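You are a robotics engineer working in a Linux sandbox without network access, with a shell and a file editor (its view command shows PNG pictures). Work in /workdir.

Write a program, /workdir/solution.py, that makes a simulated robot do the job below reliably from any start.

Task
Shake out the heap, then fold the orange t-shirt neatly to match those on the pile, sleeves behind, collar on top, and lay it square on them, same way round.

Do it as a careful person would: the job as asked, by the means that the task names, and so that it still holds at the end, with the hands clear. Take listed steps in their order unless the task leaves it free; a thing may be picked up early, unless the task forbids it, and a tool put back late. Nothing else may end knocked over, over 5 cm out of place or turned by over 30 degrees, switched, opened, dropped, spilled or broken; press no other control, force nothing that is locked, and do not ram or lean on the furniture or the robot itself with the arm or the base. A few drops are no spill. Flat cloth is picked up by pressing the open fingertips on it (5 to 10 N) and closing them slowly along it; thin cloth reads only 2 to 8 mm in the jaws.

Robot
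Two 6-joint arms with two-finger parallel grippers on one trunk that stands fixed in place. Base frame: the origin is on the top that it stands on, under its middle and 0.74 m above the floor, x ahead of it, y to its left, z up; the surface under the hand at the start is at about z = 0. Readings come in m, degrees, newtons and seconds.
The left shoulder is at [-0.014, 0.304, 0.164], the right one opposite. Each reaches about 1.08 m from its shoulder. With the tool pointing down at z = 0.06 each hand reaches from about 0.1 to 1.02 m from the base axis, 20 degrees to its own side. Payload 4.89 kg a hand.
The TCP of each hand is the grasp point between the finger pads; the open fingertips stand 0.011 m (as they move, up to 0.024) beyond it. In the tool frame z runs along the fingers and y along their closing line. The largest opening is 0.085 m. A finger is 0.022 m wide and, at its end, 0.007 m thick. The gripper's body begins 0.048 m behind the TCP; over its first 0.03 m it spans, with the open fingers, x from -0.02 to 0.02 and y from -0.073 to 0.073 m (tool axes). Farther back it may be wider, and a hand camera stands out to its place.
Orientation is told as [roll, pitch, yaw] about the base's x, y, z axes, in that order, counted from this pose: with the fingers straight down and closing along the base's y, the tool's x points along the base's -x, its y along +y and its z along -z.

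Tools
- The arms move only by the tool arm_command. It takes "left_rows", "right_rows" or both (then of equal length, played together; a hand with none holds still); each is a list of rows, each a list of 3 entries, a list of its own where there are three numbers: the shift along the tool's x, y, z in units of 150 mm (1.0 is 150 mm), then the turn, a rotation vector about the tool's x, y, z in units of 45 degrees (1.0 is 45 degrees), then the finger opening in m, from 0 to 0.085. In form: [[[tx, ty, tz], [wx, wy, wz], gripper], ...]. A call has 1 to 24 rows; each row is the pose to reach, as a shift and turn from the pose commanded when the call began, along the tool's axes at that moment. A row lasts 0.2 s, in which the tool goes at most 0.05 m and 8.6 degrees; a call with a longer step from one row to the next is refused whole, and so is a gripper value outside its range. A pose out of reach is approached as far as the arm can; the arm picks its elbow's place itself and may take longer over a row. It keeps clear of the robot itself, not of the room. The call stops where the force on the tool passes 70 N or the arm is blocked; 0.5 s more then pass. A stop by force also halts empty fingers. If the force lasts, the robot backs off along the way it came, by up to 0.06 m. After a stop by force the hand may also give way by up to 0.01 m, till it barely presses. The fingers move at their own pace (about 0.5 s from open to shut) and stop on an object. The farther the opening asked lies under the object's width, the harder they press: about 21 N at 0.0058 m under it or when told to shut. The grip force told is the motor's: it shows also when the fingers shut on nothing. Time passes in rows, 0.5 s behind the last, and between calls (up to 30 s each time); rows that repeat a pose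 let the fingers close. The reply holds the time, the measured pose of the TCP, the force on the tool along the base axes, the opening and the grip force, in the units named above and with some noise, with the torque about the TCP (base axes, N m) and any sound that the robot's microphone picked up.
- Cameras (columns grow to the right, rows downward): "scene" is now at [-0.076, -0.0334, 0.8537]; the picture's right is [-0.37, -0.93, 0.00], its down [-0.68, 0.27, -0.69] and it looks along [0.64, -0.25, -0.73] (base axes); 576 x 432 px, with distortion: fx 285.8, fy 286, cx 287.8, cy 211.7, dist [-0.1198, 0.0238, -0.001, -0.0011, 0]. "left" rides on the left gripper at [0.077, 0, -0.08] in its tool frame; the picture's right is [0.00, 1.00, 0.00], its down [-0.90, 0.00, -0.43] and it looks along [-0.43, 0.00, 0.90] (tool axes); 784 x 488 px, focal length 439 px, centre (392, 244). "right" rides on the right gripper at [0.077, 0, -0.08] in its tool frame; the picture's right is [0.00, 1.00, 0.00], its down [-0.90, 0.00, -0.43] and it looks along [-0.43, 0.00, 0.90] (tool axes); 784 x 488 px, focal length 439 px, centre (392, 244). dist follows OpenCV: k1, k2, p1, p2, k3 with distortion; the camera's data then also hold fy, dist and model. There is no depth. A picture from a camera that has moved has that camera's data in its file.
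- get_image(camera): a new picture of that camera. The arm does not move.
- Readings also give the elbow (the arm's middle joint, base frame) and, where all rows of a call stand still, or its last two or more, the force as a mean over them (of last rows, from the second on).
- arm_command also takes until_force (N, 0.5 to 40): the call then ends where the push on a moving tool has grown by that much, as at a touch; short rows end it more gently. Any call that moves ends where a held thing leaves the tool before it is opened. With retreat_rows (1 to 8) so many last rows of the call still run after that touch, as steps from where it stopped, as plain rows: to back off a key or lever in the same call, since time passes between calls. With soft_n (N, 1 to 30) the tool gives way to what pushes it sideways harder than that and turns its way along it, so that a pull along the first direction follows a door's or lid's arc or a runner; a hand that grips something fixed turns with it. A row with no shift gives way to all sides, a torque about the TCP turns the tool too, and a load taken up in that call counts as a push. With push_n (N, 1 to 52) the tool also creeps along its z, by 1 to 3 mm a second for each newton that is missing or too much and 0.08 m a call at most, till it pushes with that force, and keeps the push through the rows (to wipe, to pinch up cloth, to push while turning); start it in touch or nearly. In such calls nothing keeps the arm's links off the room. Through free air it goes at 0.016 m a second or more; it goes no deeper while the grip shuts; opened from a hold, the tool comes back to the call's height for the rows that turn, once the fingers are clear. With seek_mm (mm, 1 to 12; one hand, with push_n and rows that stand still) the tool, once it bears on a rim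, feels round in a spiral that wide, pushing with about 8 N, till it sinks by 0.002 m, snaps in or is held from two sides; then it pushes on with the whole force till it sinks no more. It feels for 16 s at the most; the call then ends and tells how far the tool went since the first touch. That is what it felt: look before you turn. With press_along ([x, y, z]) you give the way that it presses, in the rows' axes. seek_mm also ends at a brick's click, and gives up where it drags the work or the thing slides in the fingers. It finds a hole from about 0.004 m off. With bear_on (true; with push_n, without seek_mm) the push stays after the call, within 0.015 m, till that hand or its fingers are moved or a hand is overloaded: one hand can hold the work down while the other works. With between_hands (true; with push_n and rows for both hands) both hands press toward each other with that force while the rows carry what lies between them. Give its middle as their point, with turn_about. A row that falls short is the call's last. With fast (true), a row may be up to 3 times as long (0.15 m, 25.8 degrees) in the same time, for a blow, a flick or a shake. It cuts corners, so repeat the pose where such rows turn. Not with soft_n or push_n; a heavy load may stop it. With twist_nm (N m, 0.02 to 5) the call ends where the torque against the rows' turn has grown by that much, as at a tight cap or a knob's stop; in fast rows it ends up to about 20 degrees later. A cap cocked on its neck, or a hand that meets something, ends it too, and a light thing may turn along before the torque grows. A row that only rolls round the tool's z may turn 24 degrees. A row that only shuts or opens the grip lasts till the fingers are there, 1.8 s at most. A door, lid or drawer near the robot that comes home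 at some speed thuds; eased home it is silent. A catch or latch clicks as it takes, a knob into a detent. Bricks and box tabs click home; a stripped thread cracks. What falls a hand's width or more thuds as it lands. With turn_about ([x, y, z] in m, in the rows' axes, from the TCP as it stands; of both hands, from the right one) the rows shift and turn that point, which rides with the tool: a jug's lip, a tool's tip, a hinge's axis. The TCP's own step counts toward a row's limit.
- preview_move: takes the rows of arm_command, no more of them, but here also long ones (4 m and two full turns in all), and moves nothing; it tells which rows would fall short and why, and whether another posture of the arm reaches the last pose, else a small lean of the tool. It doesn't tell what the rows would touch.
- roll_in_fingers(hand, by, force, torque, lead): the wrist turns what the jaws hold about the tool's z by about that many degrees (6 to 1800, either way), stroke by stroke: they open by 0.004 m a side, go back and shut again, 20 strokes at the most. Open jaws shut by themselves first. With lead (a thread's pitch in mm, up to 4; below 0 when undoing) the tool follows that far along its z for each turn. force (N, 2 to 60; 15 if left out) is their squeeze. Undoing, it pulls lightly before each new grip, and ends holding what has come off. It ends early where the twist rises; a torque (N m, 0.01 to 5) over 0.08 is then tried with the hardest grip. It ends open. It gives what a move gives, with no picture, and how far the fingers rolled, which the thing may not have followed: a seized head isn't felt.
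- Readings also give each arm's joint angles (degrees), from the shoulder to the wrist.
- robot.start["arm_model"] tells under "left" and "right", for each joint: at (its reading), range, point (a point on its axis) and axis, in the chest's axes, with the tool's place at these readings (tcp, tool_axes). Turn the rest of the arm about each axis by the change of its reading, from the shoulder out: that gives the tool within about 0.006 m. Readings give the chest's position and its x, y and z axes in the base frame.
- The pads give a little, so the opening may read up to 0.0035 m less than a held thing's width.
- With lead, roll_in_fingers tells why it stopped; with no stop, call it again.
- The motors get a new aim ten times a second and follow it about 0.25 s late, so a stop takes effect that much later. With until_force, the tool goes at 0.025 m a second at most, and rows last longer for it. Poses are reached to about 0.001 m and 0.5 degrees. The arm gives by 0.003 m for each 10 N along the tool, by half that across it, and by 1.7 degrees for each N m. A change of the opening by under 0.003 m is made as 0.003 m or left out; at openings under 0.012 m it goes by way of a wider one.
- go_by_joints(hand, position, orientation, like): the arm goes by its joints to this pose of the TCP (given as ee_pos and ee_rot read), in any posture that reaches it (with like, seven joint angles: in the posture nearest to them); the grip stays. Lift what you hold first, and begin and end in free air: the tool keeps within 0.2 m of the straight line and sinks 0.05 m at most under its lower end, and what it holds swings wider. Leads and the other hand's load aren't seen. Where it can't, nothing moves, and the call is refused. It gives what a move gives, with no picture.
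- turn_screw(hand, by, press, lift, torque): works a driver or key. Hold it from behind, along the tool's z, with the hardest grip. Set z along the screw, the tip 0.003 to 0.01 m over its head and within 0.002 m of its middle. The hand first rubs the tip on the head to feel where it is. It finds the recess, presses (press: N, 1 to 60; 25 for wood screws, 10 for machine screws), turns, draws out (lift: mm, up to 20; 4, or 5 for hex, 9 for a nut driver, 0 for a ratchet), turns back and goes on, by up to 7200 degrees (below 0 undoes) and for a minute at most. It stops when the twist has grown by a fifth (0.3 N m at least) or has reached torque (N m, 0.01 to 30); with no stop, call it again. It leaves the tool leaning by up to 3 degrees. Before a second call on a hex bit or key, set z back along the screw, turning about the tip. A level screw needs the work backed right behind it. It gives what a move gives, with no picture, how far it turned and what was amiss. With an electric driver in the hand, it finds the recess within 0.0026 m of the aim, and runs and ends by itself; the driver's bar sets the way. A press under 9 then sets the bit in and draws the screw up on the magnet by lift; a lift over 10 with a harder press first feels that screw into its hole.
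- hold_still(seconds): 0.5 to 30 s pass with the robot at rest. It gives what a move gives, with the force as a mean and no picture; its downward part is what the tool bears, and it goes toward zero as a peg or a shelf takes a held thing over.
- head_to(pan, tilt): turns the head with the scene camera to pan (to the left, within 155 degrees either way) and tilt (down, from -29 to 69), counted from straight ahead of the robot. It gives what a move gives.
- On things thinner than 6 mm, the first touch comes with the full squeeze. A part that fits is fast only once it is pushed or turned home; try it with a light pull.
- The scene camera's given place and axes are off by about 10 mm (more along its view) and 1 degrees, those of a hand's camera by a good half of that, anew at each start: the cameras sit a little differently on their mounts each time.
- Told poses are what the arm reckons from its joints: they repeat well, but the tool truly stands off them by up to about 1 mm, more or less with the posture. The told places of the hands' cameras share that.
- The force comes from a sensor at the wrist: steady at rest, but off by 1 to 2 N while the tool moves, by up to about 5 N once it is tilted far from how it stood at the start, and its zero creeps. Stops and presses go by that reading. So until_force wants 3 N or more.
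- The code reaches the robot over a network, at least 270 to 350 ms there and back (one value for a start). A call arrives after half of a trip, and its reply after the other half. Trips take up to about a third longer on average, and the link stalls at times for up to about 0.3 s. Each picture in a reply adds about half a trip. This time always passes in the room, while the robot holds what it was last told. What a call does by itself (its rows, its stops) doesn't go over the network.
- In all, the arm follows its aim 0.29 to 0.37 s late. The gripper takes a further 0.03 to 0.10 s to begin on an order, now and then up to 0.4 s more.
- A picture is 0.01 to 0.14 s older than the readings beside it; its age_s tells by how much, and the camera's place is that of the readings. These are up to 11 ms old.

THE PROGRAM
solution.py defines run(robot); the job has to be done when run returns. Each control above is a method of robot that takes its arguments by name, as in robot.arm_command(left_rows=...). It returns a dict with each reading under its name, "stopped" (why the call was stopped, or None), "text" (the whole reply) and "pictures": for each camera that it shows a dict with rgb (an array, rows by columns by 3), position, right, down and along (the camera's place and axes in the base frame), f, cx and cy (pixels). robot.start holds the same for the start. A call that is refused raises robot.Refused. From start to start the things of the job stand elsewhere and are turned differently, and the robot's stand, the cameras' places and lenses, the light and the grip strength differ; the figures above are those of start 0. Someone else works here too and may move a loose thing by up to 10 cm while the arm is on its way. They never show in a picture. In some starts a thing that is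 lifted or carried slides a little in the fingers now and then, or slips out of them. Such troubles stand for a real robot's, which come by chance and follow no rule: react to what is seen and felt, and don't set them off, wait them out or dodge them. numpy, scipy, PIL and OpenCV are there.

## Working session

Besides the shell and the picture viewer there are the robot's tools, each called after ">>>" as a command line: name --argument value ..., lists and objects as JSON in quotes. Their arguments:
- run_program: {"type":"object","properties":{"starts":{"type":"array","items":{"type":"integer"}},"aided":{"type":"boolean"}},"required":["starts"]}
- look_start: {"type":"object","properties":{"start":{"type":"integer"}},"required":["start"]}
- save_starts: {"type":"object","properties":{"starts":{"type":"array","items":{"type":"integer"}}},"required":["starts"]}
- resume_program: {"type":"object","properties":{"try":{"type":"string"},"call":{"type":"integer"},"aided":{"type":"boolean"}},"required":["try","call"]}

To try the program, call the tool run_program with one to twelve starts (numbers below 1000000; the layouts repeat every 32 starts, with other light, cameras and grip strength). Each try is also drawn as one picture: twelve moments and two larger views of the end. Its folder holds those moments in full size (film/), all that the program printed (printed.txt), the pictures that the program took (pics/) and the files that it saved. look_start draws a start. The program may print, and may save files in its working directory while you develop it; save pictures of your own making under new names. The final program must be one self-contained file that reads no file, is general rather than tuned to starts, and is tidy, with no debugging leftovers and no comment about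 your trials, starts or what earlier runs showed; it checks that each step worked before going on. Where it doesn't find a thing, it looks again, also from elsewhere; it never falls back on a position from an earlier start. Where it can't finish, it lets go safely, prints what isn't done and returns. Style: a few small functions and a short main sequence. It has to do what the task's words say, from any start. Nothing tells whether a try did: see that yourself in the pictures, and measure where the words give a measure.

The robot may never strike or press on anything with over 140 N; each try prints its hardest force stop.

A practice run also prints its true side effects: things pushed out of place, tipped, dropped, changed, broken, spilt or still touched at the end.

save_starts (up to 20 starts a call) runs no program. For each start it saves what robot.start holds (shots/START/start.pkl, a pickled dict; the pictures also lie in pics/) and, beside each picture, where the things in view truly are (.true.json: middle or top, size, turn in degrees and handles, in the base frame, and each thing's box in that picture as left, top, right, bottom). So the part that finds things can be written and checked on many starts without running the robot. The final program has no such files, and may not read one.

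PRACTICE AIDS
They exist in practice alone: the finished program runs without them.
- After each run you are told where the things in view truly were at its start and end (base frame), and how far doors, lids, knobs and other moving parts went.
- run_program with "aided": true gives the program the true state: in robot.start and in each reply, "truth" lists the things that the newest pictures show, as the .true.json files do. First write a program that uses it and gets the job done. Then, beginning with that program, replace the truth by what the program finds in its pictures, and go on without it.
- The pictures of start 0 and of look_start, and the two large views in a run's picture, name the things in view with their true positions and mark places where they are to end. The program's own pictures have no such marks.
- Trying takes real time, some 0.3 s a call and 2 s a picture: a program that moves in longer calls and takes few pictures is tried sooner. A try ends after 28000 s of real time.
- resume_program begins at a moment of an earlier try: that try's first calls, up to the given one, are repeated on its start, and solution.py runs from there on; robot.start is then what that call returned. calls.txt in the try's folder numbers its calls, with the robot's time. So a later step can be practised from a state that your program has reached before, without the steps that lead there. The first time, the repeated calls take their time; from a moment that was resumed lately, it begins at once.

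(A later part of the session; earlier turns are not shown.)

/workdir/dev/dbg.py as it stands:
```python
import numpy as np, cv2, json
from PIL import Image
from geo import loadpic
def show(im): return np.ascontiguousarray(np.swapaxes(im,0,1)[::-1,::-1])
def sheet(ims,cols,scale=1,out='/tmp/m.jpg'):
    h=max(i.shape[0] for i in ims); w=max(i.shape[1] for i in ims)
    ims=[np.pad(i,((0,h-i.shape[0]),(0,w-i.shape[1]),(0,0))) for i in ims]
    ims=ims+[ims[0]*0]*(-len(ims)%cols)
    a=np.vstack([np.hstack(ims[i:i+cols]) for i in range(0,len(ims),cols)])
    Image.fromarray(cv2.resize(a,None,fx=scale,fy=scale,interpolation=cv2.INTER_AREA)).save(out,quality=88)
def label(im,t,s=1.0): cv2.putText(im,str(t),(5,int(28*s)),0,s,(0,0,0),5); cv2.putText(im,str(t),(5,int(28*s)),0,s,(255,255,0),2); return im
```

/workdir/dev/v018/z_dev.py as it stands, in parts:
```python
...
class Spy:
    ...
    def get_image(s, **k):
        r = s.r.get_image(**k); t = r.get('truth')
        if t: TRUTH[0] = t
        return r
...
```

```bash
cd /workdir; sed -n 780,1110p solution.py; cat dev/judge.py
```

```text
def hang_tracks(start, span, ends, end_span, height, way=1):
    """Tracks that lift cloth from the start frame till it hangs and draw it down onto the table, to the end frames."""
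    ends = ends + [0, 0, np.pi * (way < 0)]
    hang = ends - way * (height + 0.03) * unit(ends[:, 2]) @ np.eye(2, 3)
    start = np.broadcast_to(start, ends.shape)
    frames = np.stack([start, between(start, hang, 0.2), between(start, hang, 0.6), hang, between(hang, ends), ends], 1)
    keys = zip([span] * 3 + [end_span] * 3, [0.002, 0.35 * height, 0.85 * height, height, height / 2, 0.014], [0, 0, 0, 0, 10, 20])
    return track(frames, [[(sign * width / 2, 0, z, 0, way * lean) for sign in ((-1, 1) if span else (0,))] for width, z, lean in keys])


def pinch_track(frames, a, b):
    a, b = np.array(a), np.array(b)
    return track(frames[:, None], [[(*a, 0.002, 0, 0), (*b, 0.002, 0, 0)]], np.degrees(heading(b - a)) - 90)


def is_heap(cell, shirt):
    return bool(shirt.area < 0.034 and cell.dropped_at is None or cell.room.ground(shirt.centre))


def dangle(cell, shirt, misses):
    """Lifts the shirt by one place, shakes it, and draws it out on the table so that its lowest part lies last."""
    compact = is_heap(cell, shirt)
    places = [shirt.inset(shirt.centre, 0.03)]
    if not compact:
        end = shirt.hull[norm(shirt.hull[:, None] - (shirt.centre if cell.dropped_at is None else cell.dropped_at)).min(1).argmax()]
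        places = [shirt.inset(tip, 0.012) for tip in (end, shirt.hull[norm(shirt.hull - end).argmax()])] + places
    starts = [np.append(spot, heading(shirt.centre - spot) + np.pi / 2) for spot in np.roll(places, -misses, axis=0)]
    rope = [(-0.07, 0.02), (0.07, 0.02), (-0.09, -0.3), (0.09, -0.3), (-0.06, -0.55), (0.06, -0.55)]

    def moves(frames):
        return [hang_tracks(starts[0], 0, frames, 0, 0.64), pinch_track(frames, (0, 0), (0, -0.5))]
    goals, costs = cell.room.choose(rope, moves, LOOSE)
    tracks = np.vstack([hang_tracks(start, 0, goals, 0, 0.64) for start in starts])
    tracks[:, 0, 0, 2] += cell.room.ground(tracks[:, 0, 0, :2])
    _, path = cell.room.plan(tracks, LOOSE, np.concatenate([costs + dislike for dislike in (0, 5, 12)[:len(starts)]]))
    if not (compact and take_from_top(cell, path)):
        cell.pinch(path, RIGHT)
    cell.follow(path[LIFT + compact:HANG])
    cell.shake(0.12)
    cell.follow(path[HANG:])
    cell.release(RIGHT)


def take_from_top(cell, path):
    """Grips a heap no deeper than it takes to get hold of it."""
    cell.aim(path, RIGHT)
    for stance in divided(path[1:STEPS], 0.025, 90)[1:]:
        cell.grip[RIGHT] = 0.04
        cell.follow([stance])
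        cell.fingers(RIGHT, 0)
        if cell.holds(1):
            return True
        cell.fingers(RIGHT, 0.04)
    return False


def spread(cell, grips, reach, height, footprint, then, dislikes, askew=LOOSE):
    """Takes the shirt by two places, stretches and shakes it, and draws it down flat, as it lay or turned over."""
    start, span = line_frame(*grips), norm(grips[1] - grips[0])
    options = []
    for way, dislike in zip((1, -1), dislikes):
        def tracks(frames):
            return [hang_tracks(start, span, frames, max(reach, span), height, way), pinch_track(frames, *mirror(then, way))]
        goals, costs = cell.room.choose(mirror(footprint, way), tracks, askew)
        options.append((tracks(goals)[0], costs + dislike))
    tracks, costs = map(np.concatenate, zip(*options))
    _, path = cell.room.plan(tracks, askew, costs)
    slack = apart(path[STEPS:HANG], span * np.maximum(1 - path[STEPS:HANG, 0, 2:3], 0.92))
    rise = cell.room.ease(slack, freedom(slack, 0.06), BOTH)[0]
    cell.pinch(path)
    cell.follow(rise[1:])
    path = cell.stretch(path[HANG - 1:], max(reach, span))
    cell.follow(path[:1])
    cell.shake(0.1)
    cell.follow(path[1:])
    cell.release()


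def grips_at(shirt, tips):
    """Grips near two tips, ordered so that the cloth lies behind their frame, and whether that kept their order."""
    order = 1 if local(line_frame(*tips), shirt.centre)[1] < 0 else -1
    return np.array([shirt.inset(tip, 0.012) for tip in tips])[::order], order


def spread_by_ends(cell, shirt):
    footprint = [(-0.29, 0), (0.29, 0), (-0.22, -0.2), (0.22, -0.2), (-0.12, -0.35), (0.12, -0.35)]
    spread(cell, grips_at(shirt, shirt.ends())[0], 0.58, 0.42, footprint, [(-0.13, -0.3), (0.13, -0.3)], (0, 0))


def spread_by_shoulders(cell, shirt, frame):
    """Lets the shirt hang as from a hanger, so that its front and back fall into line, and lays it down with its print up."""
    grips = grips_at(shirt, place(frame, SHOULDER_GRIPS))[0]
    footprint = [(-0.21, 0), (0.21, 0), (-0.06, 0.04), (0.06, 0.04), (-0.185, -0.45), (0.185, -0.45)]
    face_up = (norm(local(frame, shirt.white) - EMBLEM) < 0.07).sum() > 10
    then = FOLD_GRIPS - [FOLD, SHOULDER_GRIPS[0, 1]]
    spread(cell, grips, norm(grips[1] - grips[0]) + 0.01, 0.47, footprint, then, (0, 12) if face_up else (12, 0), STRICT)


def spread_by_side(cell, shirt):
    """Takes a cuff and the hem's corner below it, and lays the shirt down with its print up."""
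    grips, side = grips_at(shirt, shirt.side()[0])
    held = line_frame(CUFF, HEM)
    footprint = mirror(local(held, [(0.28, 0.38), (0.182, 0), (0.058, 0.498), (-0.14, 0.465), (-0.182, 0.3), (-0.182, 0)]), side)
    then = mirror(local(held, FOLD_GRIPS), side)
    spread(cell, grips, norm(CUFF - HEM) + 0.03, 0.5, footprint, then, (0, 12) if len(shirt.white) > 30 else (12, 0))


def fold_lines(shirt):
    """For each side the grips at the shoulder and at the hem, if the shirt lies open with its print up."""
    if shirt.emblem is None or shirt.area < 0.155:
        return []
    frame = shirt.match(whole(BODY, BODY), within=0.02)[1]
    top_share, top = shirt.refine(whole(SHOULDER, SHOULDER), frame, 0.008)
    hem_share, hem = shirt.refine(whole(WAIST, WAIST), frame)
    askew = abs(local(hem, place(top, [NAPE])[0]) - NAPE) > [0.02, 0.026]
    if min(top_share, hem_share) < 0.9 or askew.any() or norm(local(top, shirt.emblem) - EMBLEM) > 0.02:
        return []
    return [(side, place([top, hem], mirror(FOLD_GRIPS, side)[:, None])[:, 0]) for side in (-1, 1)]


def find_shoulders(shirt):
    """The shirt's frame if its collar and both shoulders lie flat."""
    fits = [shirt.match(whole(np.vstack([SHOULDER, SLEEVE]), SHOULDER, side), within=0.006) for side in (-1, 1)]
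    body_share, frame = shirt.match(whole(BODY, BODY), within=0.02)
    top_share, top = shirt.refine(whole(SHOULDER, SHOULDER), frame, 0.008)
    share, frame = max(fits + [(top_share * min(body_share, 0.75), top)], key=lambda fit: fit[0])
    return frame if share > 0.62 and (shirt.depth(place(frame, SHOULDER_GRIPS)) > 0).all() else None


def useful_moves(shirt, done):
    """The moves that would open the shirt further, best first, given those done since it lay in a heap."""
    moves, last = [], done[-1] if done else None
    if len(done) >= 7 and dangle not in done[-7:]:
        return moves
    if shirt.area > 0.07:
        frame = find_shoulders(shirt)
        moves += [(spread_by_shoulders, frame)] * (frame is not None)
        moves += [(spread_by_side,)] * bool(shirt.side()[1] < (3.4 if shirt.area > 0.11 else 2.4) and last is not dangle)
        moves.sort(key=lambda move: move[0] is last and shirt.emblem is not None)
    long_enough = norm(np.subtract(*shirt.ends())) > (0.45 if done[-3:] == [dangle] * 3 else 0.485)
    return moves + [(spread_by_ends,)] * bool(long_enough and (last is dangle or shirt.area > 0.13))


def shake_out(cell):
    """Works on the shirt till it lies open, then begins the fold; gives the side that is still open, and the frame."""
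    done, failed = [], []
    while cell.moves_left > 0:
        cell.moves_left -= 1
        shirt = cell.look()
        lines, heap = fold_lines(shirt), is_heap(cell, shirt)
        moves = [move for move in [(turn_over, lines)] * bool(lines) + useful_moves(shirt, done) if failed.count(move[0]) < 2]
        for move, *details in moves + [(dangle, failed.count(dangle))]:
            try:
                result = move(cell, shirt, *details)
            except Cramped:
                continue
            except Trouble as trouble:
                print(f"Looking again: {trouble}.")
                failed.append(move)
                cell.let_go()
                break
            if move is turn_over:
                return result
            done, failed = [] if heap else done + [move], []
            break
    raise Trouble("the shirt does not come to lie open")


# ---------------------------------------------------------------- folding

def side_tracks(frames, side, grips=(CUFF, HEM)):
    """Arcs that take a cuff and a corner of the hem over the side's fold line."""
    def spot(grip, crease, angle):
        arm, lean = grip[0] - crease, 40 * max(2 * angle / np.pi - 1, 0)
        return side * (crease + arm * np.cos(angle)), grip[1], 0.014 + 0.85 * arm * np.sin(angle), -side * lean, 0
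    arcs = [[spot(grips[0], FOLD + 0.007, angle), spot(grips[1], FOLD + 0.009, angle)] for angle in np.linspace(0, np.pi, 5)]
    tracks = track(frames[:, None], arcs, 0)
    tracks[:, 0, :, 2] = 0.002
    return tracks


def cross_tracks(frames, grips=((-0.08, 0.02), (0.08, 0.02))):
    """Arcs that take the hem's end over to the collar's."""
    arc, crease = [(1, 0.004, 0), (0.6, 0.14, 0), (0, 0.2, 12), (-0.6, 0.12, 32), (-1, 0.02, 40)], LENGTH / 2 - 0.002
    spots = [[(a, crease + share * (b - crease), z, 12 * np.sign(a), lean) for a, b in grips] for share, z, lean in arc]
    return track(frames[:, None], spots)


def packet_frames(frames):
    return np.c_[place(frames, [(0, 0.75 * LENGTH)])[:, 0], frames[:, 2]]


def pile_tracks(frames, pile, size=PACKET):
    """Tracks that lift the packet by its crease and draw it down onto the pile, collar first and front up."""
    half, edge = size / 2 - [0.02, 0.015]
    pile = np.broadcast_to(pile, frames.shape)
    keys = [(frames, -edge, 0.008, 0), (frames, 0.05 - edge, 0.13, 0), (between(frames, pile), -0.08, 0.27, 0),
            (pile, -0.155, 0.27, 0), (pile, 0.013, 0.14, 25), (pile, 0.097, PILE_TOP + 0.02, 30)]
    spots = [[(sign * half, along, z, sign * 12, lean) for sign in (-1, 1)] for _, along, z, lean in keys]
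    return track(np.stack([key[0] for key in keys], 1), spots)


def turn_over(cell, shirt, lines):
    """Lifts the shirt along one fold line and lays it on its front, with that side folded onto its back."""
    options, layouts = [], []
    for side, grips in lines:
        start, span = line_frame(*grips[::side]), norm(grips[1] - grips[0])

        def tracks(frames):
            ends = np.c_[place(frames, [(-side * FOLD, FOLD_GRIPS[:, 1].mean())])[:, 0], frames[:, 2] + side * np.pi / 2]
            return [hang_tracks(start, span, ends, min(span + 0.012, 0.452), 0.42, -1), side_tracks(frames, side)[:, ::2],
                    cross_tracks(frames)[:, ::2], pile_tracks(packet_frames(frames), cell.room.pile)[:, [0, 2, 3, 5]]]
        goals, costs = cell.room.choose(whole(OPEN_SIDE, FOLDED_SIDE, side), tracks, STRICT)
        options.append((tracks(goals)[0], costs))
        layouts += [(side, goal) for goal in goals]
    tracks, costs = map(np.concatenate, zip(*options))
    number, path = cell.room.plan(tracks, STRICT, costs)
    cell.pinch(path, BOTH, 0.04, 0.003)
    cell.follow(path[LIFT:HANG])
    cell.shake(0.04)
    cell.follow(path[HANG:])
    cell.release()
    return layouts[number]


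def check(cell, outline, frame, least, complaint):
    """The shirt's frame, if it lies on its front and shows at least that share of the outline."""
    share, frame = cell.look().match(outline, frame[2], 0.016)
    if share < least or cell.shirt.emblem is not None:
        raise Trouble(complaint)
    return frame


def carry(cell, tracks, opening, thickness, sweep=0.0):
    """Carries cloth along the tracks with a pause to settle, and brushes on by a share of the way once it is down."""
    _, path = cell.room.plan(tracks, STRICT)
    cell.pinch(path, BOTH, opening, thickness)
    cell.follow(path[LIFT:HANG])
    cell.robot.hold_still(seconds=0.8)
    cell.follow(path[HANG:])
    cell.release(BOTH, sweep * (path[-1] - path[STEPS])[:, :2])


def fold_side(cell, side, frame):
    """Folds the open side onto the back, by its cuff and its corner of the hem."""
    frame = check(cell, whole(OPEN_SIDE, FOLDED_SIDE, side), frame, 0.75, "the shirt did not come down flat")
    shirt = cell.shirt
    frame = shirt.refine(whole(SHOULDER, FOLDED_SIDE[8:], side), frame, 0.008)[1]
    neck = shirt.refine(whole(SHOULDER, SHOULDER[:14], side), frame, 0.006)[1]
    tips = [shirt.inset(shirt.corner(frame, [side, along]), depth) for along, depth in ((0.1, 0.012), (-1, 0.014))]
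    grips = mirror(local(frame, np.array(tips)), side)
    if abs(local(frame, place(neck, [NAPE])[0])[0]) > 0.016 or norm(grips - [CUFF, HEM]).max() > 0.04:
        raise Trouble("the first fold is not straight")
    carry(cell, side_tracks(frame[None], side, grips), 0.028, 0.0017, 0.085)
    return frame


def fold_across(cell, frame):
    """Folds the hem's end over onto the collar's; gives the packet's frame."""
    frame = check(cell, whole(FOLDED_SIDE, FOLDED_SIDE), frame, 0.8, "the sides are not folded straight")
    spots = local(frame, cell.shirt.points)
    if abs(spots[:, 0]).max() > FOLD + 0.018:
        raise Trouble("a sleeve sticks out")
    waist = spots[abs(spots[:, 1] - spots[:, 1].min() - 0.04) < 0.015, 0]
    sides = np.percentile(waist, [1, 99]) + [0.02, -0.02]
    grips = [(across, spots[abs(spots[:, 0] - across) < 0.005, 1].min() + 0.012) for across in sides]
    carry(cell, cross_tracks(frame[None], grips), 0.04, 0.0027)
    return packet_frames(frame[None])[0]


def check_packet(shirt, near):
    if shirt is None or shirt.emblem is not None:
        raise Trouble("the hem's half is not on top")
    frame, size = shirt.rectangle(near)
    if abs(size - PACKET).max() > 0.045 or shirt.area < 0.8 * size.prod():
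        raise Trouble("the folded shirt is not square")
    return frame, size


def lay_on_pile(cell, frame):
    """Looks at the pile and the packet again, and turns the packet over onto the pile."""
    cell.measure_pile(cell.room.pile[:2])
    cell.shirt = cell.look_down(frame[:2], 0.012)
    frame, size = check_packet(cell.shirt, frame[2])
    carry(cell, pile_tracks(frame[None], cell.room.pile, size), 0.045, 0.0045)


def check_stack(cell):
    """Makes sure that the shirt lies front up and square on the pile, with nothing sticking out."""
    pile, size = cell.room.pile, cell.room.pile_size
    stack = cell.look_down(pile[:2], PILE_TOP + 0.012)
    if stack is None or stack.emblem is None or (abs(local(pile, stack.emblem) - [0, 0.05]) > [0.022, 0.035]).any():
        raise Trouble("the shirt's front is not in the middle on top")
    spots = local(pile, stack.points)
    for axis, sign in itertools.product((0, 1), (-1, 1)):
        out, along = sign * spots[:, axis], spots[:, 1 - axis]
        edge = np.median([out[abs(along - at) < 0.004].max(initial=0) for at in np.arange(-0.08, 0.081, 0.01)])
        if edge > size[axis] / 2 + 0.024 or out.max() > max(edge, PACKET[axis] / 2) + 0.015:
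            raise Trouble("the shirt does not lie square on the pile")


def insist(step, *args):
    """Does a step, and begins it anew where the shirt was not found under the fingers."""
    for _ in range(3):
        try:
            return step(*args)
        except Moved as trouble:
            print(f"Looking again: {trouble}.")
    return step(*args)


def run(robot):
    cell = Cell(robot)
    try:
        cell.survey()
    except Trouble as trouble:
        return print(f"Nothing is done: {trouble}.")
    while cell.moves_left > 0:
        try:
            side, frame = shake_out(cell)
            frame = insist(fold_side, cell, side, frame)
            frame = insist(fold_across, cell, frame)
            insist(lay_on_pile, cell, frame)
            check_stack(cell)
            return print("The shirt lies folded on the pile.")
        except Trouble as trouble:
            print(f"This attempt failed: {trouble}.")
            cell.moves_left -= 2
            cell.let_go()
    print("Not done: the shirt does not lie neatly folded on the pile.")
"""usage: judge.py batch -> measures the last picture of each try against the pile as it was seen earlier"""
import sys; sys.path.insert(0,'/workdir/dev')
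from lib import *
from dbg import sheet,label
import pickle
S=load_src(); np.set_printoptions(precision=3,suppress=True,linewidth=220)
def prepared(run):
    ps=handpics(run); cache='/tmp/t/'+run.split('/')[-1]+'.fix'
    if os.path.exists(cache): cast,fix=pickle.load(open(cache,'rb'))
    else:
        first=[p for _,p,_ in ps[:8]]; cast=[S.colour_cast(first[h::2]) for h in (0,1)]
        fix=S.calibrate([dict(p,cast=cast[k%2]) for k,p in enumerate(first)]); pickle.dump((cast,fix),open(cache,'wb'))
    return [(f,S.corrected(dict(p,cast=cast[h=='right']),fix[int(h=='right')])) for h,p,f in ps]
def shape_at(p,near,h):
    cloth,_,white,_=S.from_above([p],h); ms=S.parts(cloth&(S.norm(S.GRID-near)<.3))
    return S.Shape(min(ms,key=lambda m:S.norm(S.GRID[m]-near).mean()),white)
def foot(p): return (p['position']-p['along']*p['position'][2]/p['along'][2])[:2]
def top(p,f,h,res=.0008,w=.17):
    g=np.stack(np.meshgrid(np.arange(-w,w,res),np.arange(w,-w,-res)),-1); P=S.place(f,g.reshape(-1,2)).reshape(g.shape)
    out=cv2.remap(p['rgb'],S.in_picture(p,np.dstack([P,np.full(g.shape[:2],h)])).astype('f4'),None,1)
    to=lambda q: np.round((np.array(q)*[1,-1]+w)/res).astype('i4')
    cv2.rectangle(out,to([-.1075,-.122]),to([.1075,.122]),(0,0,255),1); return out
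PILES={0:(.253,.147,135),1:(.248,.115,140),2:(.257,.182,142),7:(.265,.192,134),18:(.252,.199,132),29:(.278,.168,134),6:(.213,.223,131),13:(.271,.189,134),
17:(.453,.127,94),20:(.277,.172,129),26:(.413,.165,86),28:(.278,.183,141),3:(.254,.175,137),4:(.269,.187,133),5:(.258,.186,146),8:(.24,.186,139),9:(.25,.109,137),
10:(.282,.173,129),14:(.244,.208,130),15:(.264,.185,141),22:(.29,.157,145),23:(.245,.207,132),16:(.518,.147,82)}
if __name__=='__main__':
    ims=[]
    for run in sorted(glob.glob(f'runs/{sys.argv[1]}_*')):
        ps=prepared(run); last=ps[-1][1]; near=foot(last)
        x,y,yaw=PILES[int(run.split('start')[1])%32]; pile=np.array([x,y,np.radians(yaw-90)])
        s=shape_at(last,pile[:2],.053); q=S.local(pile,s.points); res=[]
        for ax,sg in ((0,-1),(0,1),(1,-1),(1,1)):
            prof=[(sg*q[abs(q[:,1-ax]-t)<.004,ax]).max(initial=0) for t in np.arange(-.08,.081,.01)]
            res.append((np.median(prof),(sg*q[:,ax]).max()))
        res=np.array(res); fr,sz=s.rectangle(pile[2])
        print(run[5:],'size',sz,'full',np.ptp(q,axis=0),'edge-pile',res[:,0]-[.1075,.1075,.122,.122],'out',res[:,1]-res[:,0],'emb',S.local(pile,s.emblem),'turn',np.degrees(fr[2]-pile[2]).round(),'fill',round(s.area/sz.prod(),2),flush=True)
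        ims.append(label(top(last,pile,.056),f"{run.split('start')[1]} {sz[0]:.3f}x{sz[1]:.3f}",.7))
    sheet(ims,4,.9)
```

```bash
cd /workdir; ls runs | tail -30; ls runs/018_*826*; cat runs/018_*826*/printed.txt; cat dev/dbg.py; python3 dev/judge.py 018
```

```text
016_start578
016_start585
016_start599
016_start611
016_start613
016_start637
017_start672
017_start675
017_start680
017_start686
017_start705
017_start708
017_start713
017_start719
017_start738
017_start741
017_start746
017_start758
018_start800
018_start801
018_start802
018_start806
018_start807
018_start813
018_start817
018_start818
018_start820
018_start826
018_start828
018_start829
calls.txt
film
film.png
pics
printed.txt
solution.py
The shirt lies folded on the pile.
import numpy as np, cv2, json
from PIL import Image
from geo import loadpic
def show(im): return np.ascontiguousarray(np.swapaxes(im,0,1)[::-1,::-1])
def sheet(ims,cols,scale=1,out='/tmp/m.jpg'):
    h=max(i.shape[0] for i in ims); w=max(i.shape[1] for i in ims)
    ims=[np.pad(i,((0,h-i.shape[0]),(0,w-i.shape[1]),(0,0))) for i in ims]
    ims=ims+[ims[0]*0]*(-len(ims)%cols)
    a=np.vstack([np.hstack(ims[i:i+cols]) for i in range(0,len(ims),cols)])
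    Image.fromarray(cv2.resize(a,None,fx=scale,fy=scale,interpolation=cv2.INTER_AREA)).save(out,quality=88)
def label(im,t,s=1.0): cv2.putText(im,str(t),(5,int(28*s)),0,s,(0,0,0),5); cv2.putText(im,str(t),(5,int(28*s)),0,s,(255,255,0),2); return im
018_start800 size [0.209 0.242] full [0.216 0.249] edge-pile [-0.006 -0.001  0.004 -0.006] out [0.004 0.004 0.007 0.   ] emb [-0.003  0.018] turn 1.0 fill 0.99
018_start801 size [0.202 0.226] full [0.21  0.239] edge-pile [-0.008 -0.007 -0.013 -0.008] out [0.006 0.005 0.006 0.009] emb [-0.002  0.052] turn -2.0 fill 0.98
018_start802 size [0.223 0.241] full [0.235 0.249] edge-pile [-0.008  0.015 -0.002 -0.001] out [0.007 0.007 0.006 0.002] emb [-0.002  0.034] turn 0.0 fill 0.97
018_start806 size [0.216 0.241] full [0.232 0.253] edge-pile [ 0.005 -0.005 -0.002 -0.002] out [0.012 0.006 0.012 0.001] emb [0.004 0.032] turn -4.0 fill 0.97
018_start807 size [0.209 0.233] full [0.219 0.242] edge-pile [-0.004 -0.002 -0.008 -0.003] out [0.004 0.007 0.004 0.005] emb [0.013 0.057] turn 1.0 fill 0.99
018_start813 size [0.217 0.232] full [0.226 0.244] edge-pile [ 0.006 -0.007 -0.003 -0.014] out [0.008 0.005 0.008 0.009] emb [-0.012  0.04 ] turn 0.0 fill 0.97
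018_start817 size [0.21  0.241] full [0.218 0.257] edge-pile [ 0.    -0.011  0.002 -0.005] out [0.007 0.007 0.009 0.006] emb [-0.017  0.026] turn -2.0 fill 0.97
018_start818 size [0.23  0.237] full [0.244 0.251] edge-pile [ 0.011  0.001 -0.002 -0.004] out [0.01  0.008 0.01  0.003] emb [-0.     0.041] turn 0.0 fill 0.96
018_start820 size [0.214 0.241] full [0.224 0.252] edge-pile [ 0.01  -0.012  0.002 -0.004] out [0.008 0.003 0.007 0.003] emb [-0.008  0.029] turn -3.0 fill 0.98
018_start826 size [0.209 0.236] full [0.215 0.267] edge-pile [ 0.001 -0.008 -0.011 -0.003] out [0.004 0.003 0.023 0.013] emb [-0.003  0.056] turn -3.0 fill 0.97
018_start828 size [0.219 0.231] full [0.232 0.24 ] edge-pile [-0.001  0.001 -0.011 -0.002] out [0.011 0.006 0.006 0.003] emb [-0.005  0.038] turn 0.0 fill 0.95
018_start829 size [0.204 0.229] full [0.211 0.244] edge-pile [-0.008 -0.003 -0.013 -0.006] out [0.001 0.006 0.007 0.011] emb [-0.002  0.049] turn 0.0 fill 0.95
```

View /tmp/m.jpg

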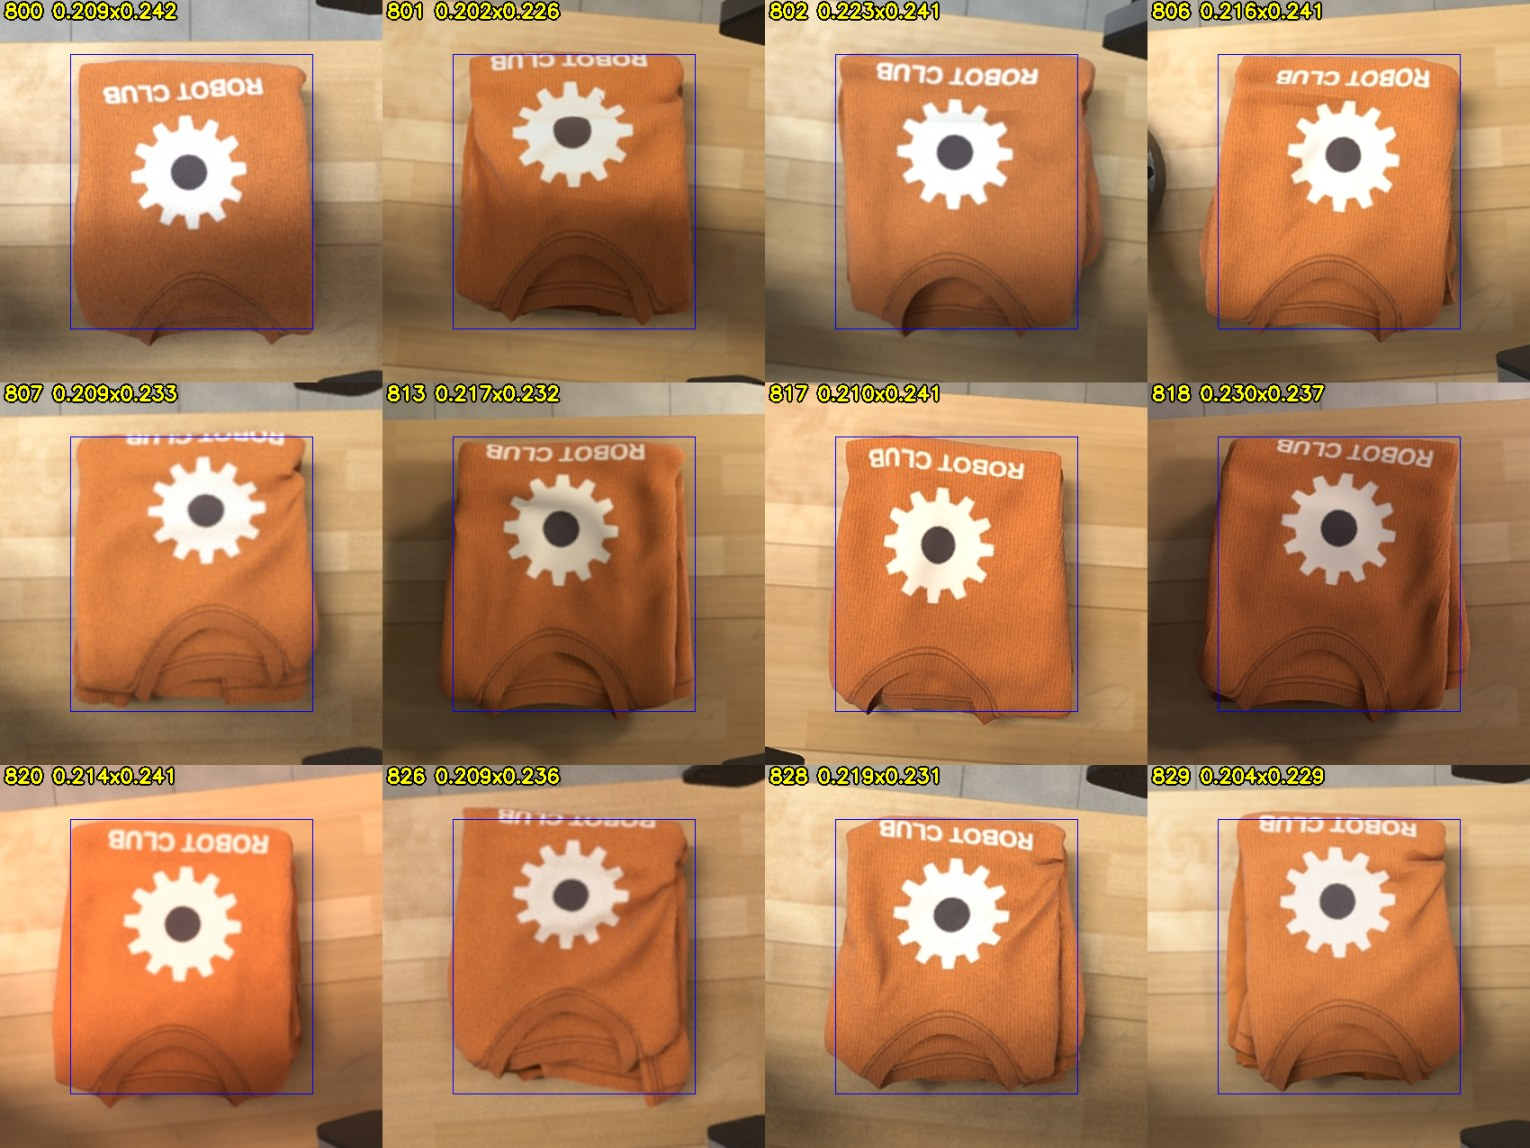

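View /workdir/runs/018_start826/film.png

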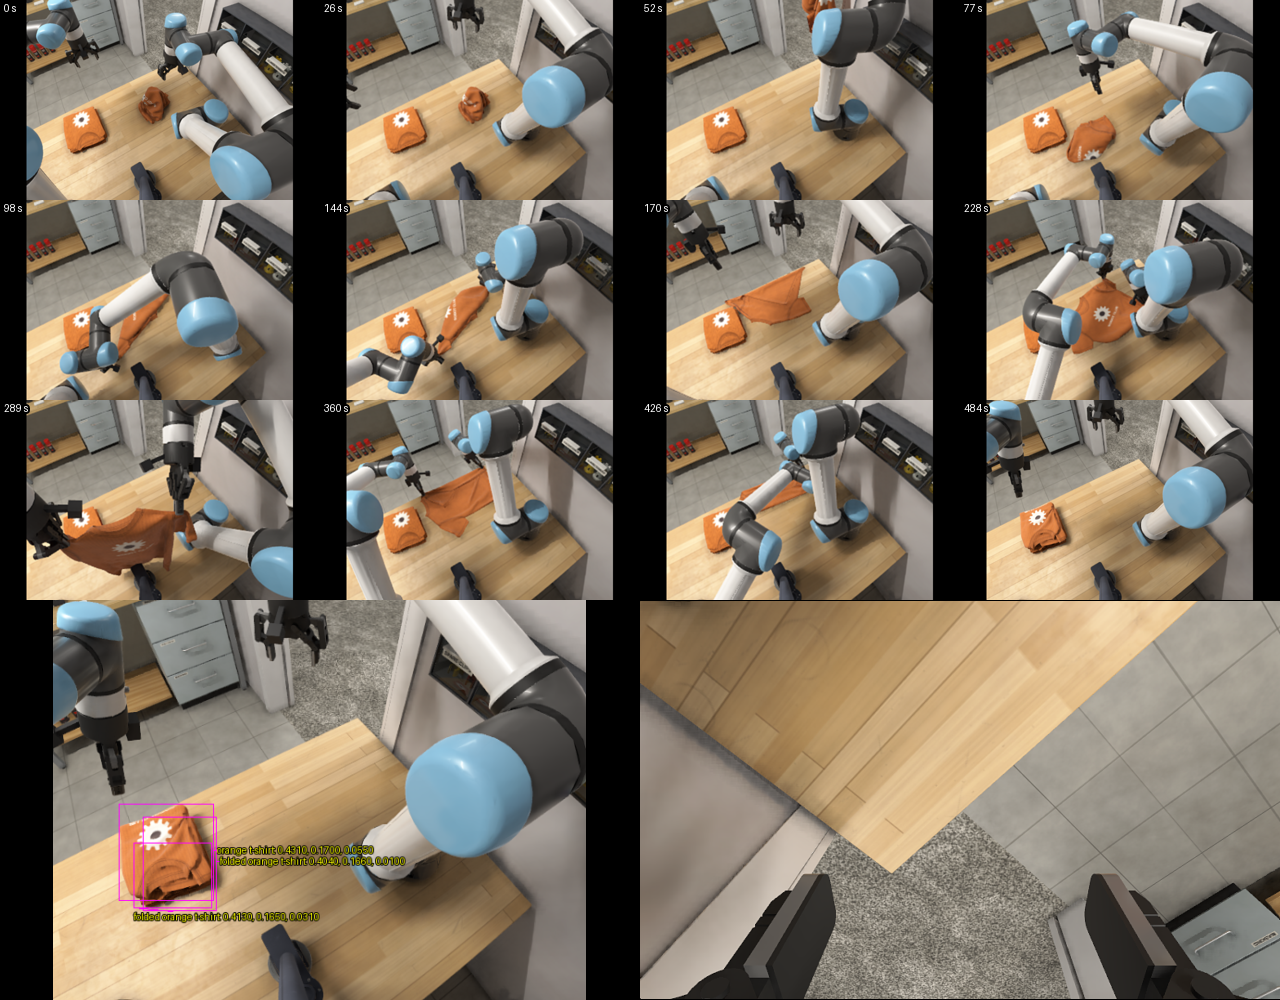

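```bash
cd /workdir; cat runs/018_start801/printed.txt; wc -l runs/018_start801/calls.txt; head -c 1200 runs/018_start801/calls.txt; echo; grep -n -i "limit\|stop\|block" runs/018_start801/calls.txt | cut -c1-400 | head -20; ls runs/018_start801/pics | head -100 | tr '\n' ' '; ls runs/018_start801/film
```

```text
This attempt failed: the hands did not get down to the shirt.
Looking again: the fingers found no cloth.
Looking again: a hand met something.
The shirt lies folded on the pile.
370 runs/018_start801/calls.txt
1 3.4 s arm_command
2 3.8 s get_image
3 4.3 s get_image
4 10.5 s arm_command
5 10.8 s get_image
6 11.4 s get_image
7 17.4 s arm_command
8 17.8 s get_image
9 18.3 s get_image
10 26.3 s arm_command
11 26.6 s get_image
12 29.6 s arm_command
13 30.0 s get_image
14 30.5 s get_image
15 37.3 s arm_command
16 40.7 s arm_command
17 41.0 s get_image
18 45.7 s arm_command
19 46.0 s get_image
20 80.2 s arm_command
21 80.6 s get_image
22 81.3 s get_image
23 83.2 s arm_command
24 85.0 s arm_command
25 87.1 s arm_command
26 88.5 s arm_command
27 94.5 s arm_command
28 100.3 s arm_command
29 101.7 s arm_command
30 103.7 s arm_command
31 108.3 s arm_command
32 109.7 s arm_command
33 112.0 s arm_command
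34 117.8 s arm_command
35 121.2 s arm_command
36 121.6 s get_image
37 122.1 s get_image
38 129.1 s arm_command
39 129.4 s get_image
40 130.1 s get_image
41 132.3 s arm_command
42 138.3 s arm_command
43 141.3 s arm_command
44 143.0 s hold_still
45 145.2 s arm_command
46 147.0 s arm_command
47 149.7 s arm_command
48 155.6 s arm_command
49 157.4 s arm_command
50 157.8 s get_image
51 158.4 s get_image
52 169.0 s arm_command
53 169.3 s get_image
54 170.1 s get_image
55 173.9 s arm_command
56 175.1 s arm_co
000_left.json 000_left.png 000_right.json 000_right.png 000_scene.json 000_scene.png 002_left.json 002_left.png 003_right.json 003_right.png 006_left.json 006_left.png 007_right.json 007_right.png 010_left.json 010_left.png 011_right.json 011_right.png 014_left.json 014_left.png 016_left.json 016_left.png 017_right.json 017_right.png 021_right.json 021_right.png 024_right.json 024_right.png 027_left.json 027_left.png 028_right.json 028_right.png 047_left.json 047_left.png 048_right.json 048_right.png 051_left.json 051_left.png 052_right.json 052_right.png 065_left.json 065_left.png 066_right.json 066_right.png 069_left.json 069_left.png 070_right.json 070_right.png 077_left.json 077_left.png 078_right.json 078_right.png 081_right.json 081_right.png 092_left.json 092_left.png 093_right.json 093_right.png 096_right.json 096_right.png 108_left.json 108_left.png 109_right.json 109_right.png 112_left.json 112_left.png 113_right.json 113_right.png 126_left.json 126_left.png 127_right.json 127_right.png 131_left.json 131_left.png 132_right.json 132_right.png 147_left.json 147_left.png 148_right.json 148_right.png 152_left.json 152_left.png 153_right.json 153_right.png 174_left.json 174_left.png 175_right.json 175_right.png 179_left.json 179_left.png 180_right.json 180_right.png 193_left.json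 193_left.png 194_right.json 194_right.png 198_left.json 198_left.png 199_right.json 199_right.png 00_0s.png
01_37s.png
02_108s.png
03_147s.png
04_193s.png
05_248s.png
06_368s.png
07_475s.png
08_609s.png
09_757s.png
10_1061s.png
11_1224s.png
```

View /workdir/runs/018_start801/film.png

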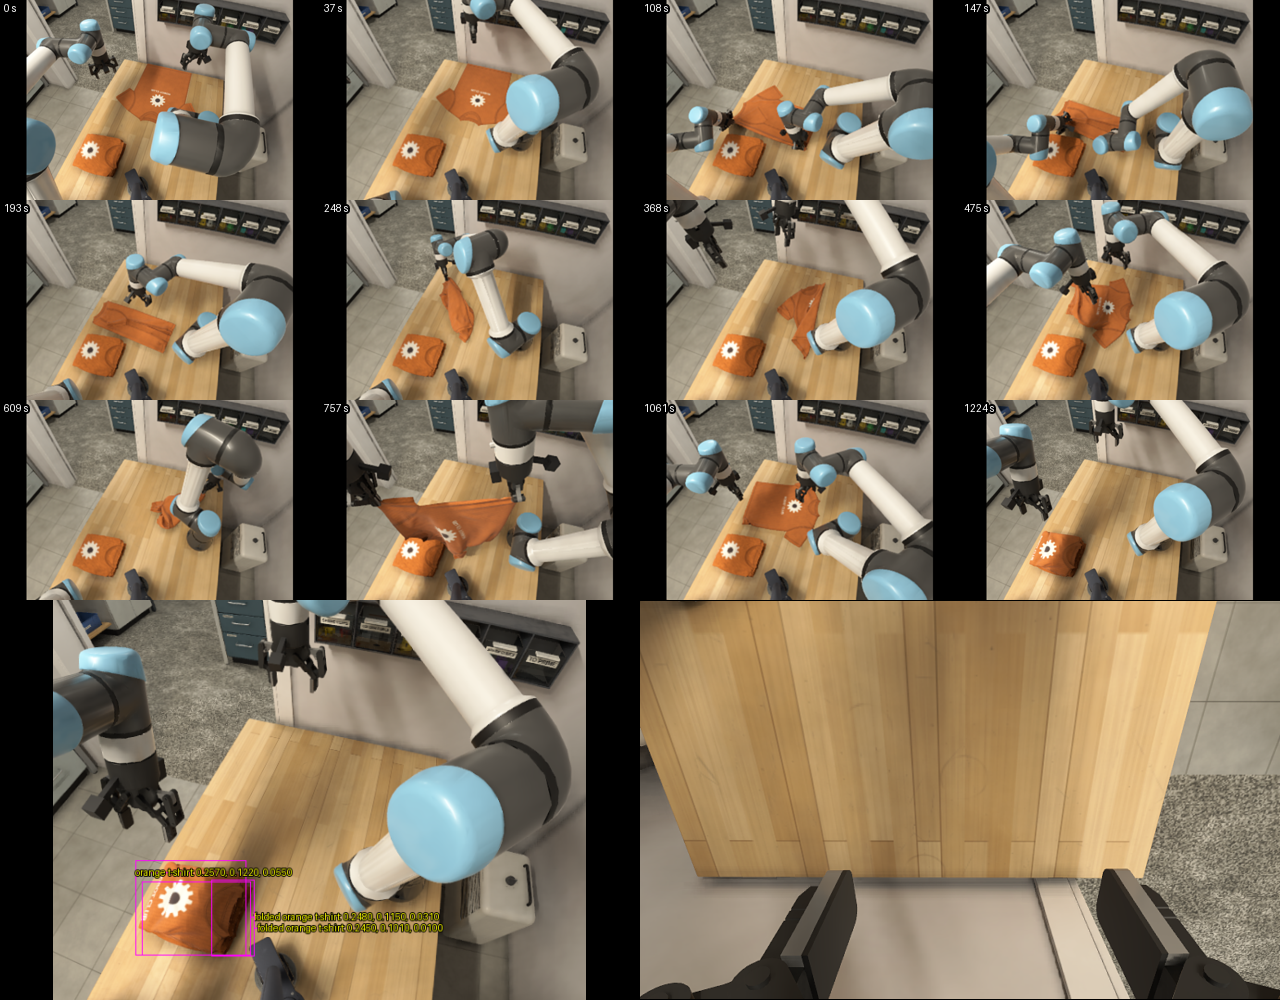

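```bash
cd /workdir; awk '{printf "%s:%s:%s ", $1,$2,substr($4,1,1)} END{print ""}' runs/018_start801/calls.txt | fold -w 220; cat dev/lib.py; sed -n 1,60p dev/replan.py; cat build.sh final.sh
```

```text
1:3.4:a 2:3.8:g 3:4.3:g 4:10.5:a 5:10.8:g 6:11.4:g 7:17.4:a 8:17.8:g 9:18.3:g 10:26.3:a 11:26.6:g 12:29.6:a 13:30.0:g 14:30.5:g 15:37.3:a 16:40.7:a 17:41.0:g 18:45.7:a 19:46.0:g 20:80.2:a 21:80.6:g 22:81.3:g 23:83.2:a 24
:85.0:a 25:87.1:a 26:88.5:a 27:94.5:a 28:100.3:a 29:101.7:a 30:103.7:a 31:108.3:a 32:109.7:a 33:112.0:a 34:117.8:a 35:121.2:a 36:121.6:g 37:122.1:g 38:129.1:a 39:129.4:g 40:130.1:g 41:132.3:a 42:138.3:a 43:141.3:a 44:143
.0:h 45:145.2:a 46:147.0:a 47:149.7:a 48:155.6:a 49:157.4:a 50:157.8:g 51:158.4:g 52:169.0:a 53:169.3:g 54:170.1:g 55:173.9:a 56:175.1:a 57:176.3:a 58:182.4:a 59:184.8:a 60:185.4:g 61:186.0:g 62:193.3:a 63:193.7:g 64:195
.7:a 65:197.2:a 66:202.4:a 67:205.2:a 68:211.0:a 69:212.8:a 70:215.0:a 71:219.3:a 72:219.7:g 73:220.2:g 74:228.6:a 75:230.4:a 76:230.7:g 77:232.6:a 78:234.2:a 79:239.5:a 80:241.8:a 81:247.6:a 82:249.1:a 83:251.4:a 84:257
.2:a 85:259.0:a 86:259.4:g 87:259.9:g 88:273.0:a 89:273.4:g 90:274.0:g 91:275.9:a 92:278.3:a 93:282.5:a 94:286.1:a 95:287.4:a 96:289.4:a 97:295.2:a 98:296.8:a 99:299.1:a 100:305.0:a 101:305.3:g 102:305.8:g 103:329.5:a 10
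4:333.7:a 105:334.1:g 106:334.8:g 107:337.1:a 108:339.4:a 109:341.9:a 110:343.1:a 111:346.3:a 112:348.8:a 113:349.9:a 114:352.6:a 115:354.8:a 116:357.3:a 117:363.2:a 118:368.2:a 119:368.6:g 120:369.1:g 121:394.2:a 122:39
9.2:a 123:399.5:g 124:400.3:g 125:402.8:a 126:405.2:a 127:407.6:a 128:408.8:a 129:410.9:a 130:413.4:a 131:414.6:a 132:417.0:a 133:422.8:a 134:424.2:a 135:426.8:a 136:428.1:a 137:430.1:a 138:435.9:a 139:437.3:a 140:439.6:
a 141:445.4:a 142:450.4:a 143:450.8:g 144:451.5:g 145:474.6:a 146:479.7:a 147:480.1:g 148:480.7:g 149:483.7:a 150:489.7:a 151:495.3:a 152:497.0:a 153:498.3:a 154:500.3:a 155:506.1:a 156:507.6:a 157:510.1:a 158:516.0:a 15
9:520.2:a 160:520.5:g 161:521.0:g 162:543.8:a 163:548.0:a 164:548.3:g 165:549.0:g 166:550.9:a 167:556.9:a 168:562.7:a 169:565.2:a 170:566.7:a 171:568.4:a 172:574.2:a 173:576.1:a 174:578.3:a 175:584.2:a 176:584.5:g 177:58
5.1:g 178:591.2:a 179:591.5:g 180:593.5:a 181:595.0:a 182:600.0:a 183:602.8:a 184:608.5:a 185:610.0:a 186:612.4:a 187:616.5:a 188:616.9:g 189:617.5:g 190:621.7:a 191:622.0:g 192:630.7:a 193:633.3:a 194:633.6:g 195:635.8:
a 196:637.6:a 197:642.8:a 198:645.2:a 199:651.0:a 200:652.4:a 201:654.9:a 202:660.7:a 203:662.6:a 204:663.0:g 205:663.5:g 206:681.5:a 207:681.9:g 208:682.6:g 209:685.4:a 210:691.5:a 211:696.1:a 212:699.9:a 213:701.5:a 21
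4:703.5:a 215:709.4:a 216:710.8:a 217:713.1:a 218:719.0:a 219:719.3:g 220:719.8:g 221:738.7:a 222:740.5:a 223:740.9:g 224:741.5:g 225:743.5:a 226:745.5:a 227:750.7:a 228:753.6:a 229:754.8:a 230:756.9:a 231:762.7:a 232:76
4.1:a 233:766.4:a 234:772.4:a 235:774.2:a 236:774.5:g 237:775.0:g 238:791.3:a 239:794.7:a 240:795.0:g 241:795.8:g 242:797.8:a 243:803.8:a 244:809.4:a 245:811.0:a 246:812.3:a 247:814.3:a 248:820.3:a 249:821.7:a 250:824.0:
a 251:829.8:a 252:831.6:a 253:831.9:g 254:832.5:g 255:839.3:a 256:842.7:a 257:843.1:g 258:858.6:a 259:859.0:g 260:859.6:g 261:861.5:a 262:863.6:a 263:869.5:a 264:871.8:a 265:873.1:a 266:875.1:a 267:880.9:a 268:882.3:a 26
9:884.9:a 270:890.8:a 271:893.4:a 272:893.7:g 273:894.3:g 274:918.8:a 275:921.4:a 276:921.8:g 277:922.6:g 278:925.5:a 279:927.5:a 280:933.6:a 281:935.4:a 282:937.1:a 283:939.4:a 284:946.1:a 285:947.5:a 286:949.9:a 287:95
6.6:a 288:960.0:a 289:960.4:g 290:960.9:g 291:967.6:a 292:971.0:a 293:971.4:g 294:997.1:a 295:997.4:g 296:998.1:g 297:1000.2:a 298:1002.2:a 299:1007.5:a 300:1009.8:a 301:1011.1:a 302:1013.1:a 303:1019.0:a 304:1020.4:a 30
5:1023.0:a 306:1028.1:a 307:1028.5:g 308:1029.0:g 309:1061.1:a 310:1063.7:a 311:1064.1:g 312:1064.8:g 313:1066.8:a 314:1072.8:a 315:1077.9:a 316:1080.0:a 317:1084.6:a 318:1086.3:a 319:1088.6:a 320:1094.4:a 321:1097.8:a 3
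22:1098.2:g 323:1098.7:g 324:1105.6:a 325:1108.2:a 326:1108.6:g 327:1109.3:g 328:1111.2:a 329:1117.2:a 330:1120.2:a 331:1121.9:h 332:1124.4:a 333:1125.9:a 334:1129.0:a 335:1134.8:a 336:1139.0:a 337:1139.4:g 338:1139.9:g 
339:1151.5:a 340:1154.3:a 341:1154.6:g 342:1155.3:g 343:1157.2:a 344:1159.5:a 345:1161.9:a 346:1163.3:a 347:1166.0:a 348:1170.6:a 349:1172.2:h 350:1174.2:a 351:1175.6:a 352:1178.1:a 353:1183.3:a 354:1183.7:g 355:1189.8:a
 356:1191.7:a 357:1192.0:g 358:1198.5:a 359:1200.2:a 360:1200.5:g 361:1201.2:g 362:1203.2:a 363:1205.3:a 364:1210.5:a 365:1212.2:h 366:1215.1:a 367:1216.4:a 368:1218.7:a 369:1223.0:a 370:1223.3:g 
import sys, json, glob, os, numpy as np, types
from PIL import Image
sys.path[:0]=['/workdir','/workdir/dev']
def load_src(parts=('y_var','a_see','b_arm','c_cell','d_task')):
    m=types.ModuleType('S'); src=''.join(open(f'/workdir/dev/v/{p}.py').read() for p in parts)
    open('/tmp/t/S_src.py','w').write(src)
    exec(compile(src,'/tmp/t/S_src.py','exec'),m.__dict__); return m
def pic(path):
    d=json.load(open(path[:-4]+'.json')); d={k:np.array(v) if isinstance(v,list) else v for k,v in d.items()}
    d['rgb']=np.array(Image.open(path).convert('RGB')); return d
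def handpics(run):
    fs=sorted(f for f in glob.glob(run+'/pics/*.png') if 'scene' not in f)
    return [('left' if 'left' in os.path.basename(f) else 'right',pic(f),f) for f in fs]
import cv2
def rgb_top(S, pics, height):
    GRID=S.GRID; best = np.zeros(GRID.shape[:2]); out = np.zeros((*best.shape, 3), 'u1')
    for pic in pics:
        rays = np.dstack([GRID, np.full(best.shape, height)]) - pic['position']; d = np.maximum(rays @ pic['along'], 1e-3)
        u, v = ((pic[c] + pic['f'] * (rays @ pic[x]) / d).astype('f4') for c, x in (('cx', 'right'), ('cy', 'down')))
        w = cv2.remap(S.colours(pic)[3].astype('f4'), u, v, 1) / (1 + S.norm(rays[..., :2]))
        out[w > best] = cv2.remap(pic['rgb'], u, v, 1)[w > best]; best = np.maximum(best, w)
    return out
def px(S,p): return np.round((np.asarray(p)-S.CORNER)/S.CELL).astype('i4')
"""usage: replan.py run:k:move ... -> plans that move from a saved look"""
import sys; sys.path.insert(0,'/workdir/dev')
from dry import *
from views import view
ims=[]
for a in sys.argv[1:]:
    r,k,mv=a.split(':'); run=r.replace('_','_start'); v=view(run,int(k)); n=int(r.split('_')[1])%32
    m=np.unpackbits(v['mask'])[:850*700].reshape(850,700)>0; w=np.zeros(m.shape,'u1')
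    if v['emblem'] is not None: cv2.circle(w,px(S,v['emblem']),24,1,-1)
    s=S.Shape(m,w>0); c=cell(n); c.room.table,c.room.pile,c.room.pile_size=v['table'],v['pile'],v['size']; c.shirt=s; c.goal=None; c.dropped_at=s.centre[None]; print(a)
    fr=S.find_shoulders(s) if mv=='shoulders' else None
    f={'ends':lambda:S.spread_by_ends(c,s),'side':lambda:S.spread_by_side(c,s),'shoulders':lambda:S.spread_by_shoulders(c,s,fr),'dangle':lambda:S.dangle(c,s,0),'A':lambda:S.turn_over(c,s,S.fold_lines(s))}[mv]
    step(c,mv,f)
    if c.goal is None: continue
    p=c.plan; d=(p[-1]-p[12])[:,:2].mean(0); u=d/S.norm(d); print('      travel',S.norm(d).round(2),'dir',np.degrees(S.heading(u)).round(),'lean',p[-1,:,4:]@u,'inside',c.room.inside(p[-1,:,:2]))
    g,foot=c.goal; ims.append(draw(c,a[4:],[s.hull,cv2.convexHull(S.place(g,foot).astype('f4'))[:,0]]))
sheet(ims,4,.7,os.environ.get('OUT','/tmp/m.jpg'))
#!/bin/sh
cd /workdir/dev/v; cat y_var.py a_see.py b_arm.py c_cell.py d_task.py z_dev.py > /workdir/solution.py
#!/bin/sh
cd /workdir/dev/v; cat a_see.py b_arm.py c_cell.py d_task.py > /workdir/solution.py
```

```bash
cd /workdir; cmp solution.py dev/final018.py && cat > solution.py <<'EOF'
def run(robot):
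    print(robot.start["text"])
    robot.get_image(camera="scene")
    robot.get_image(camera="left")
    robot.get_image(camera="right")
EOF
```

```text
(no output)
```

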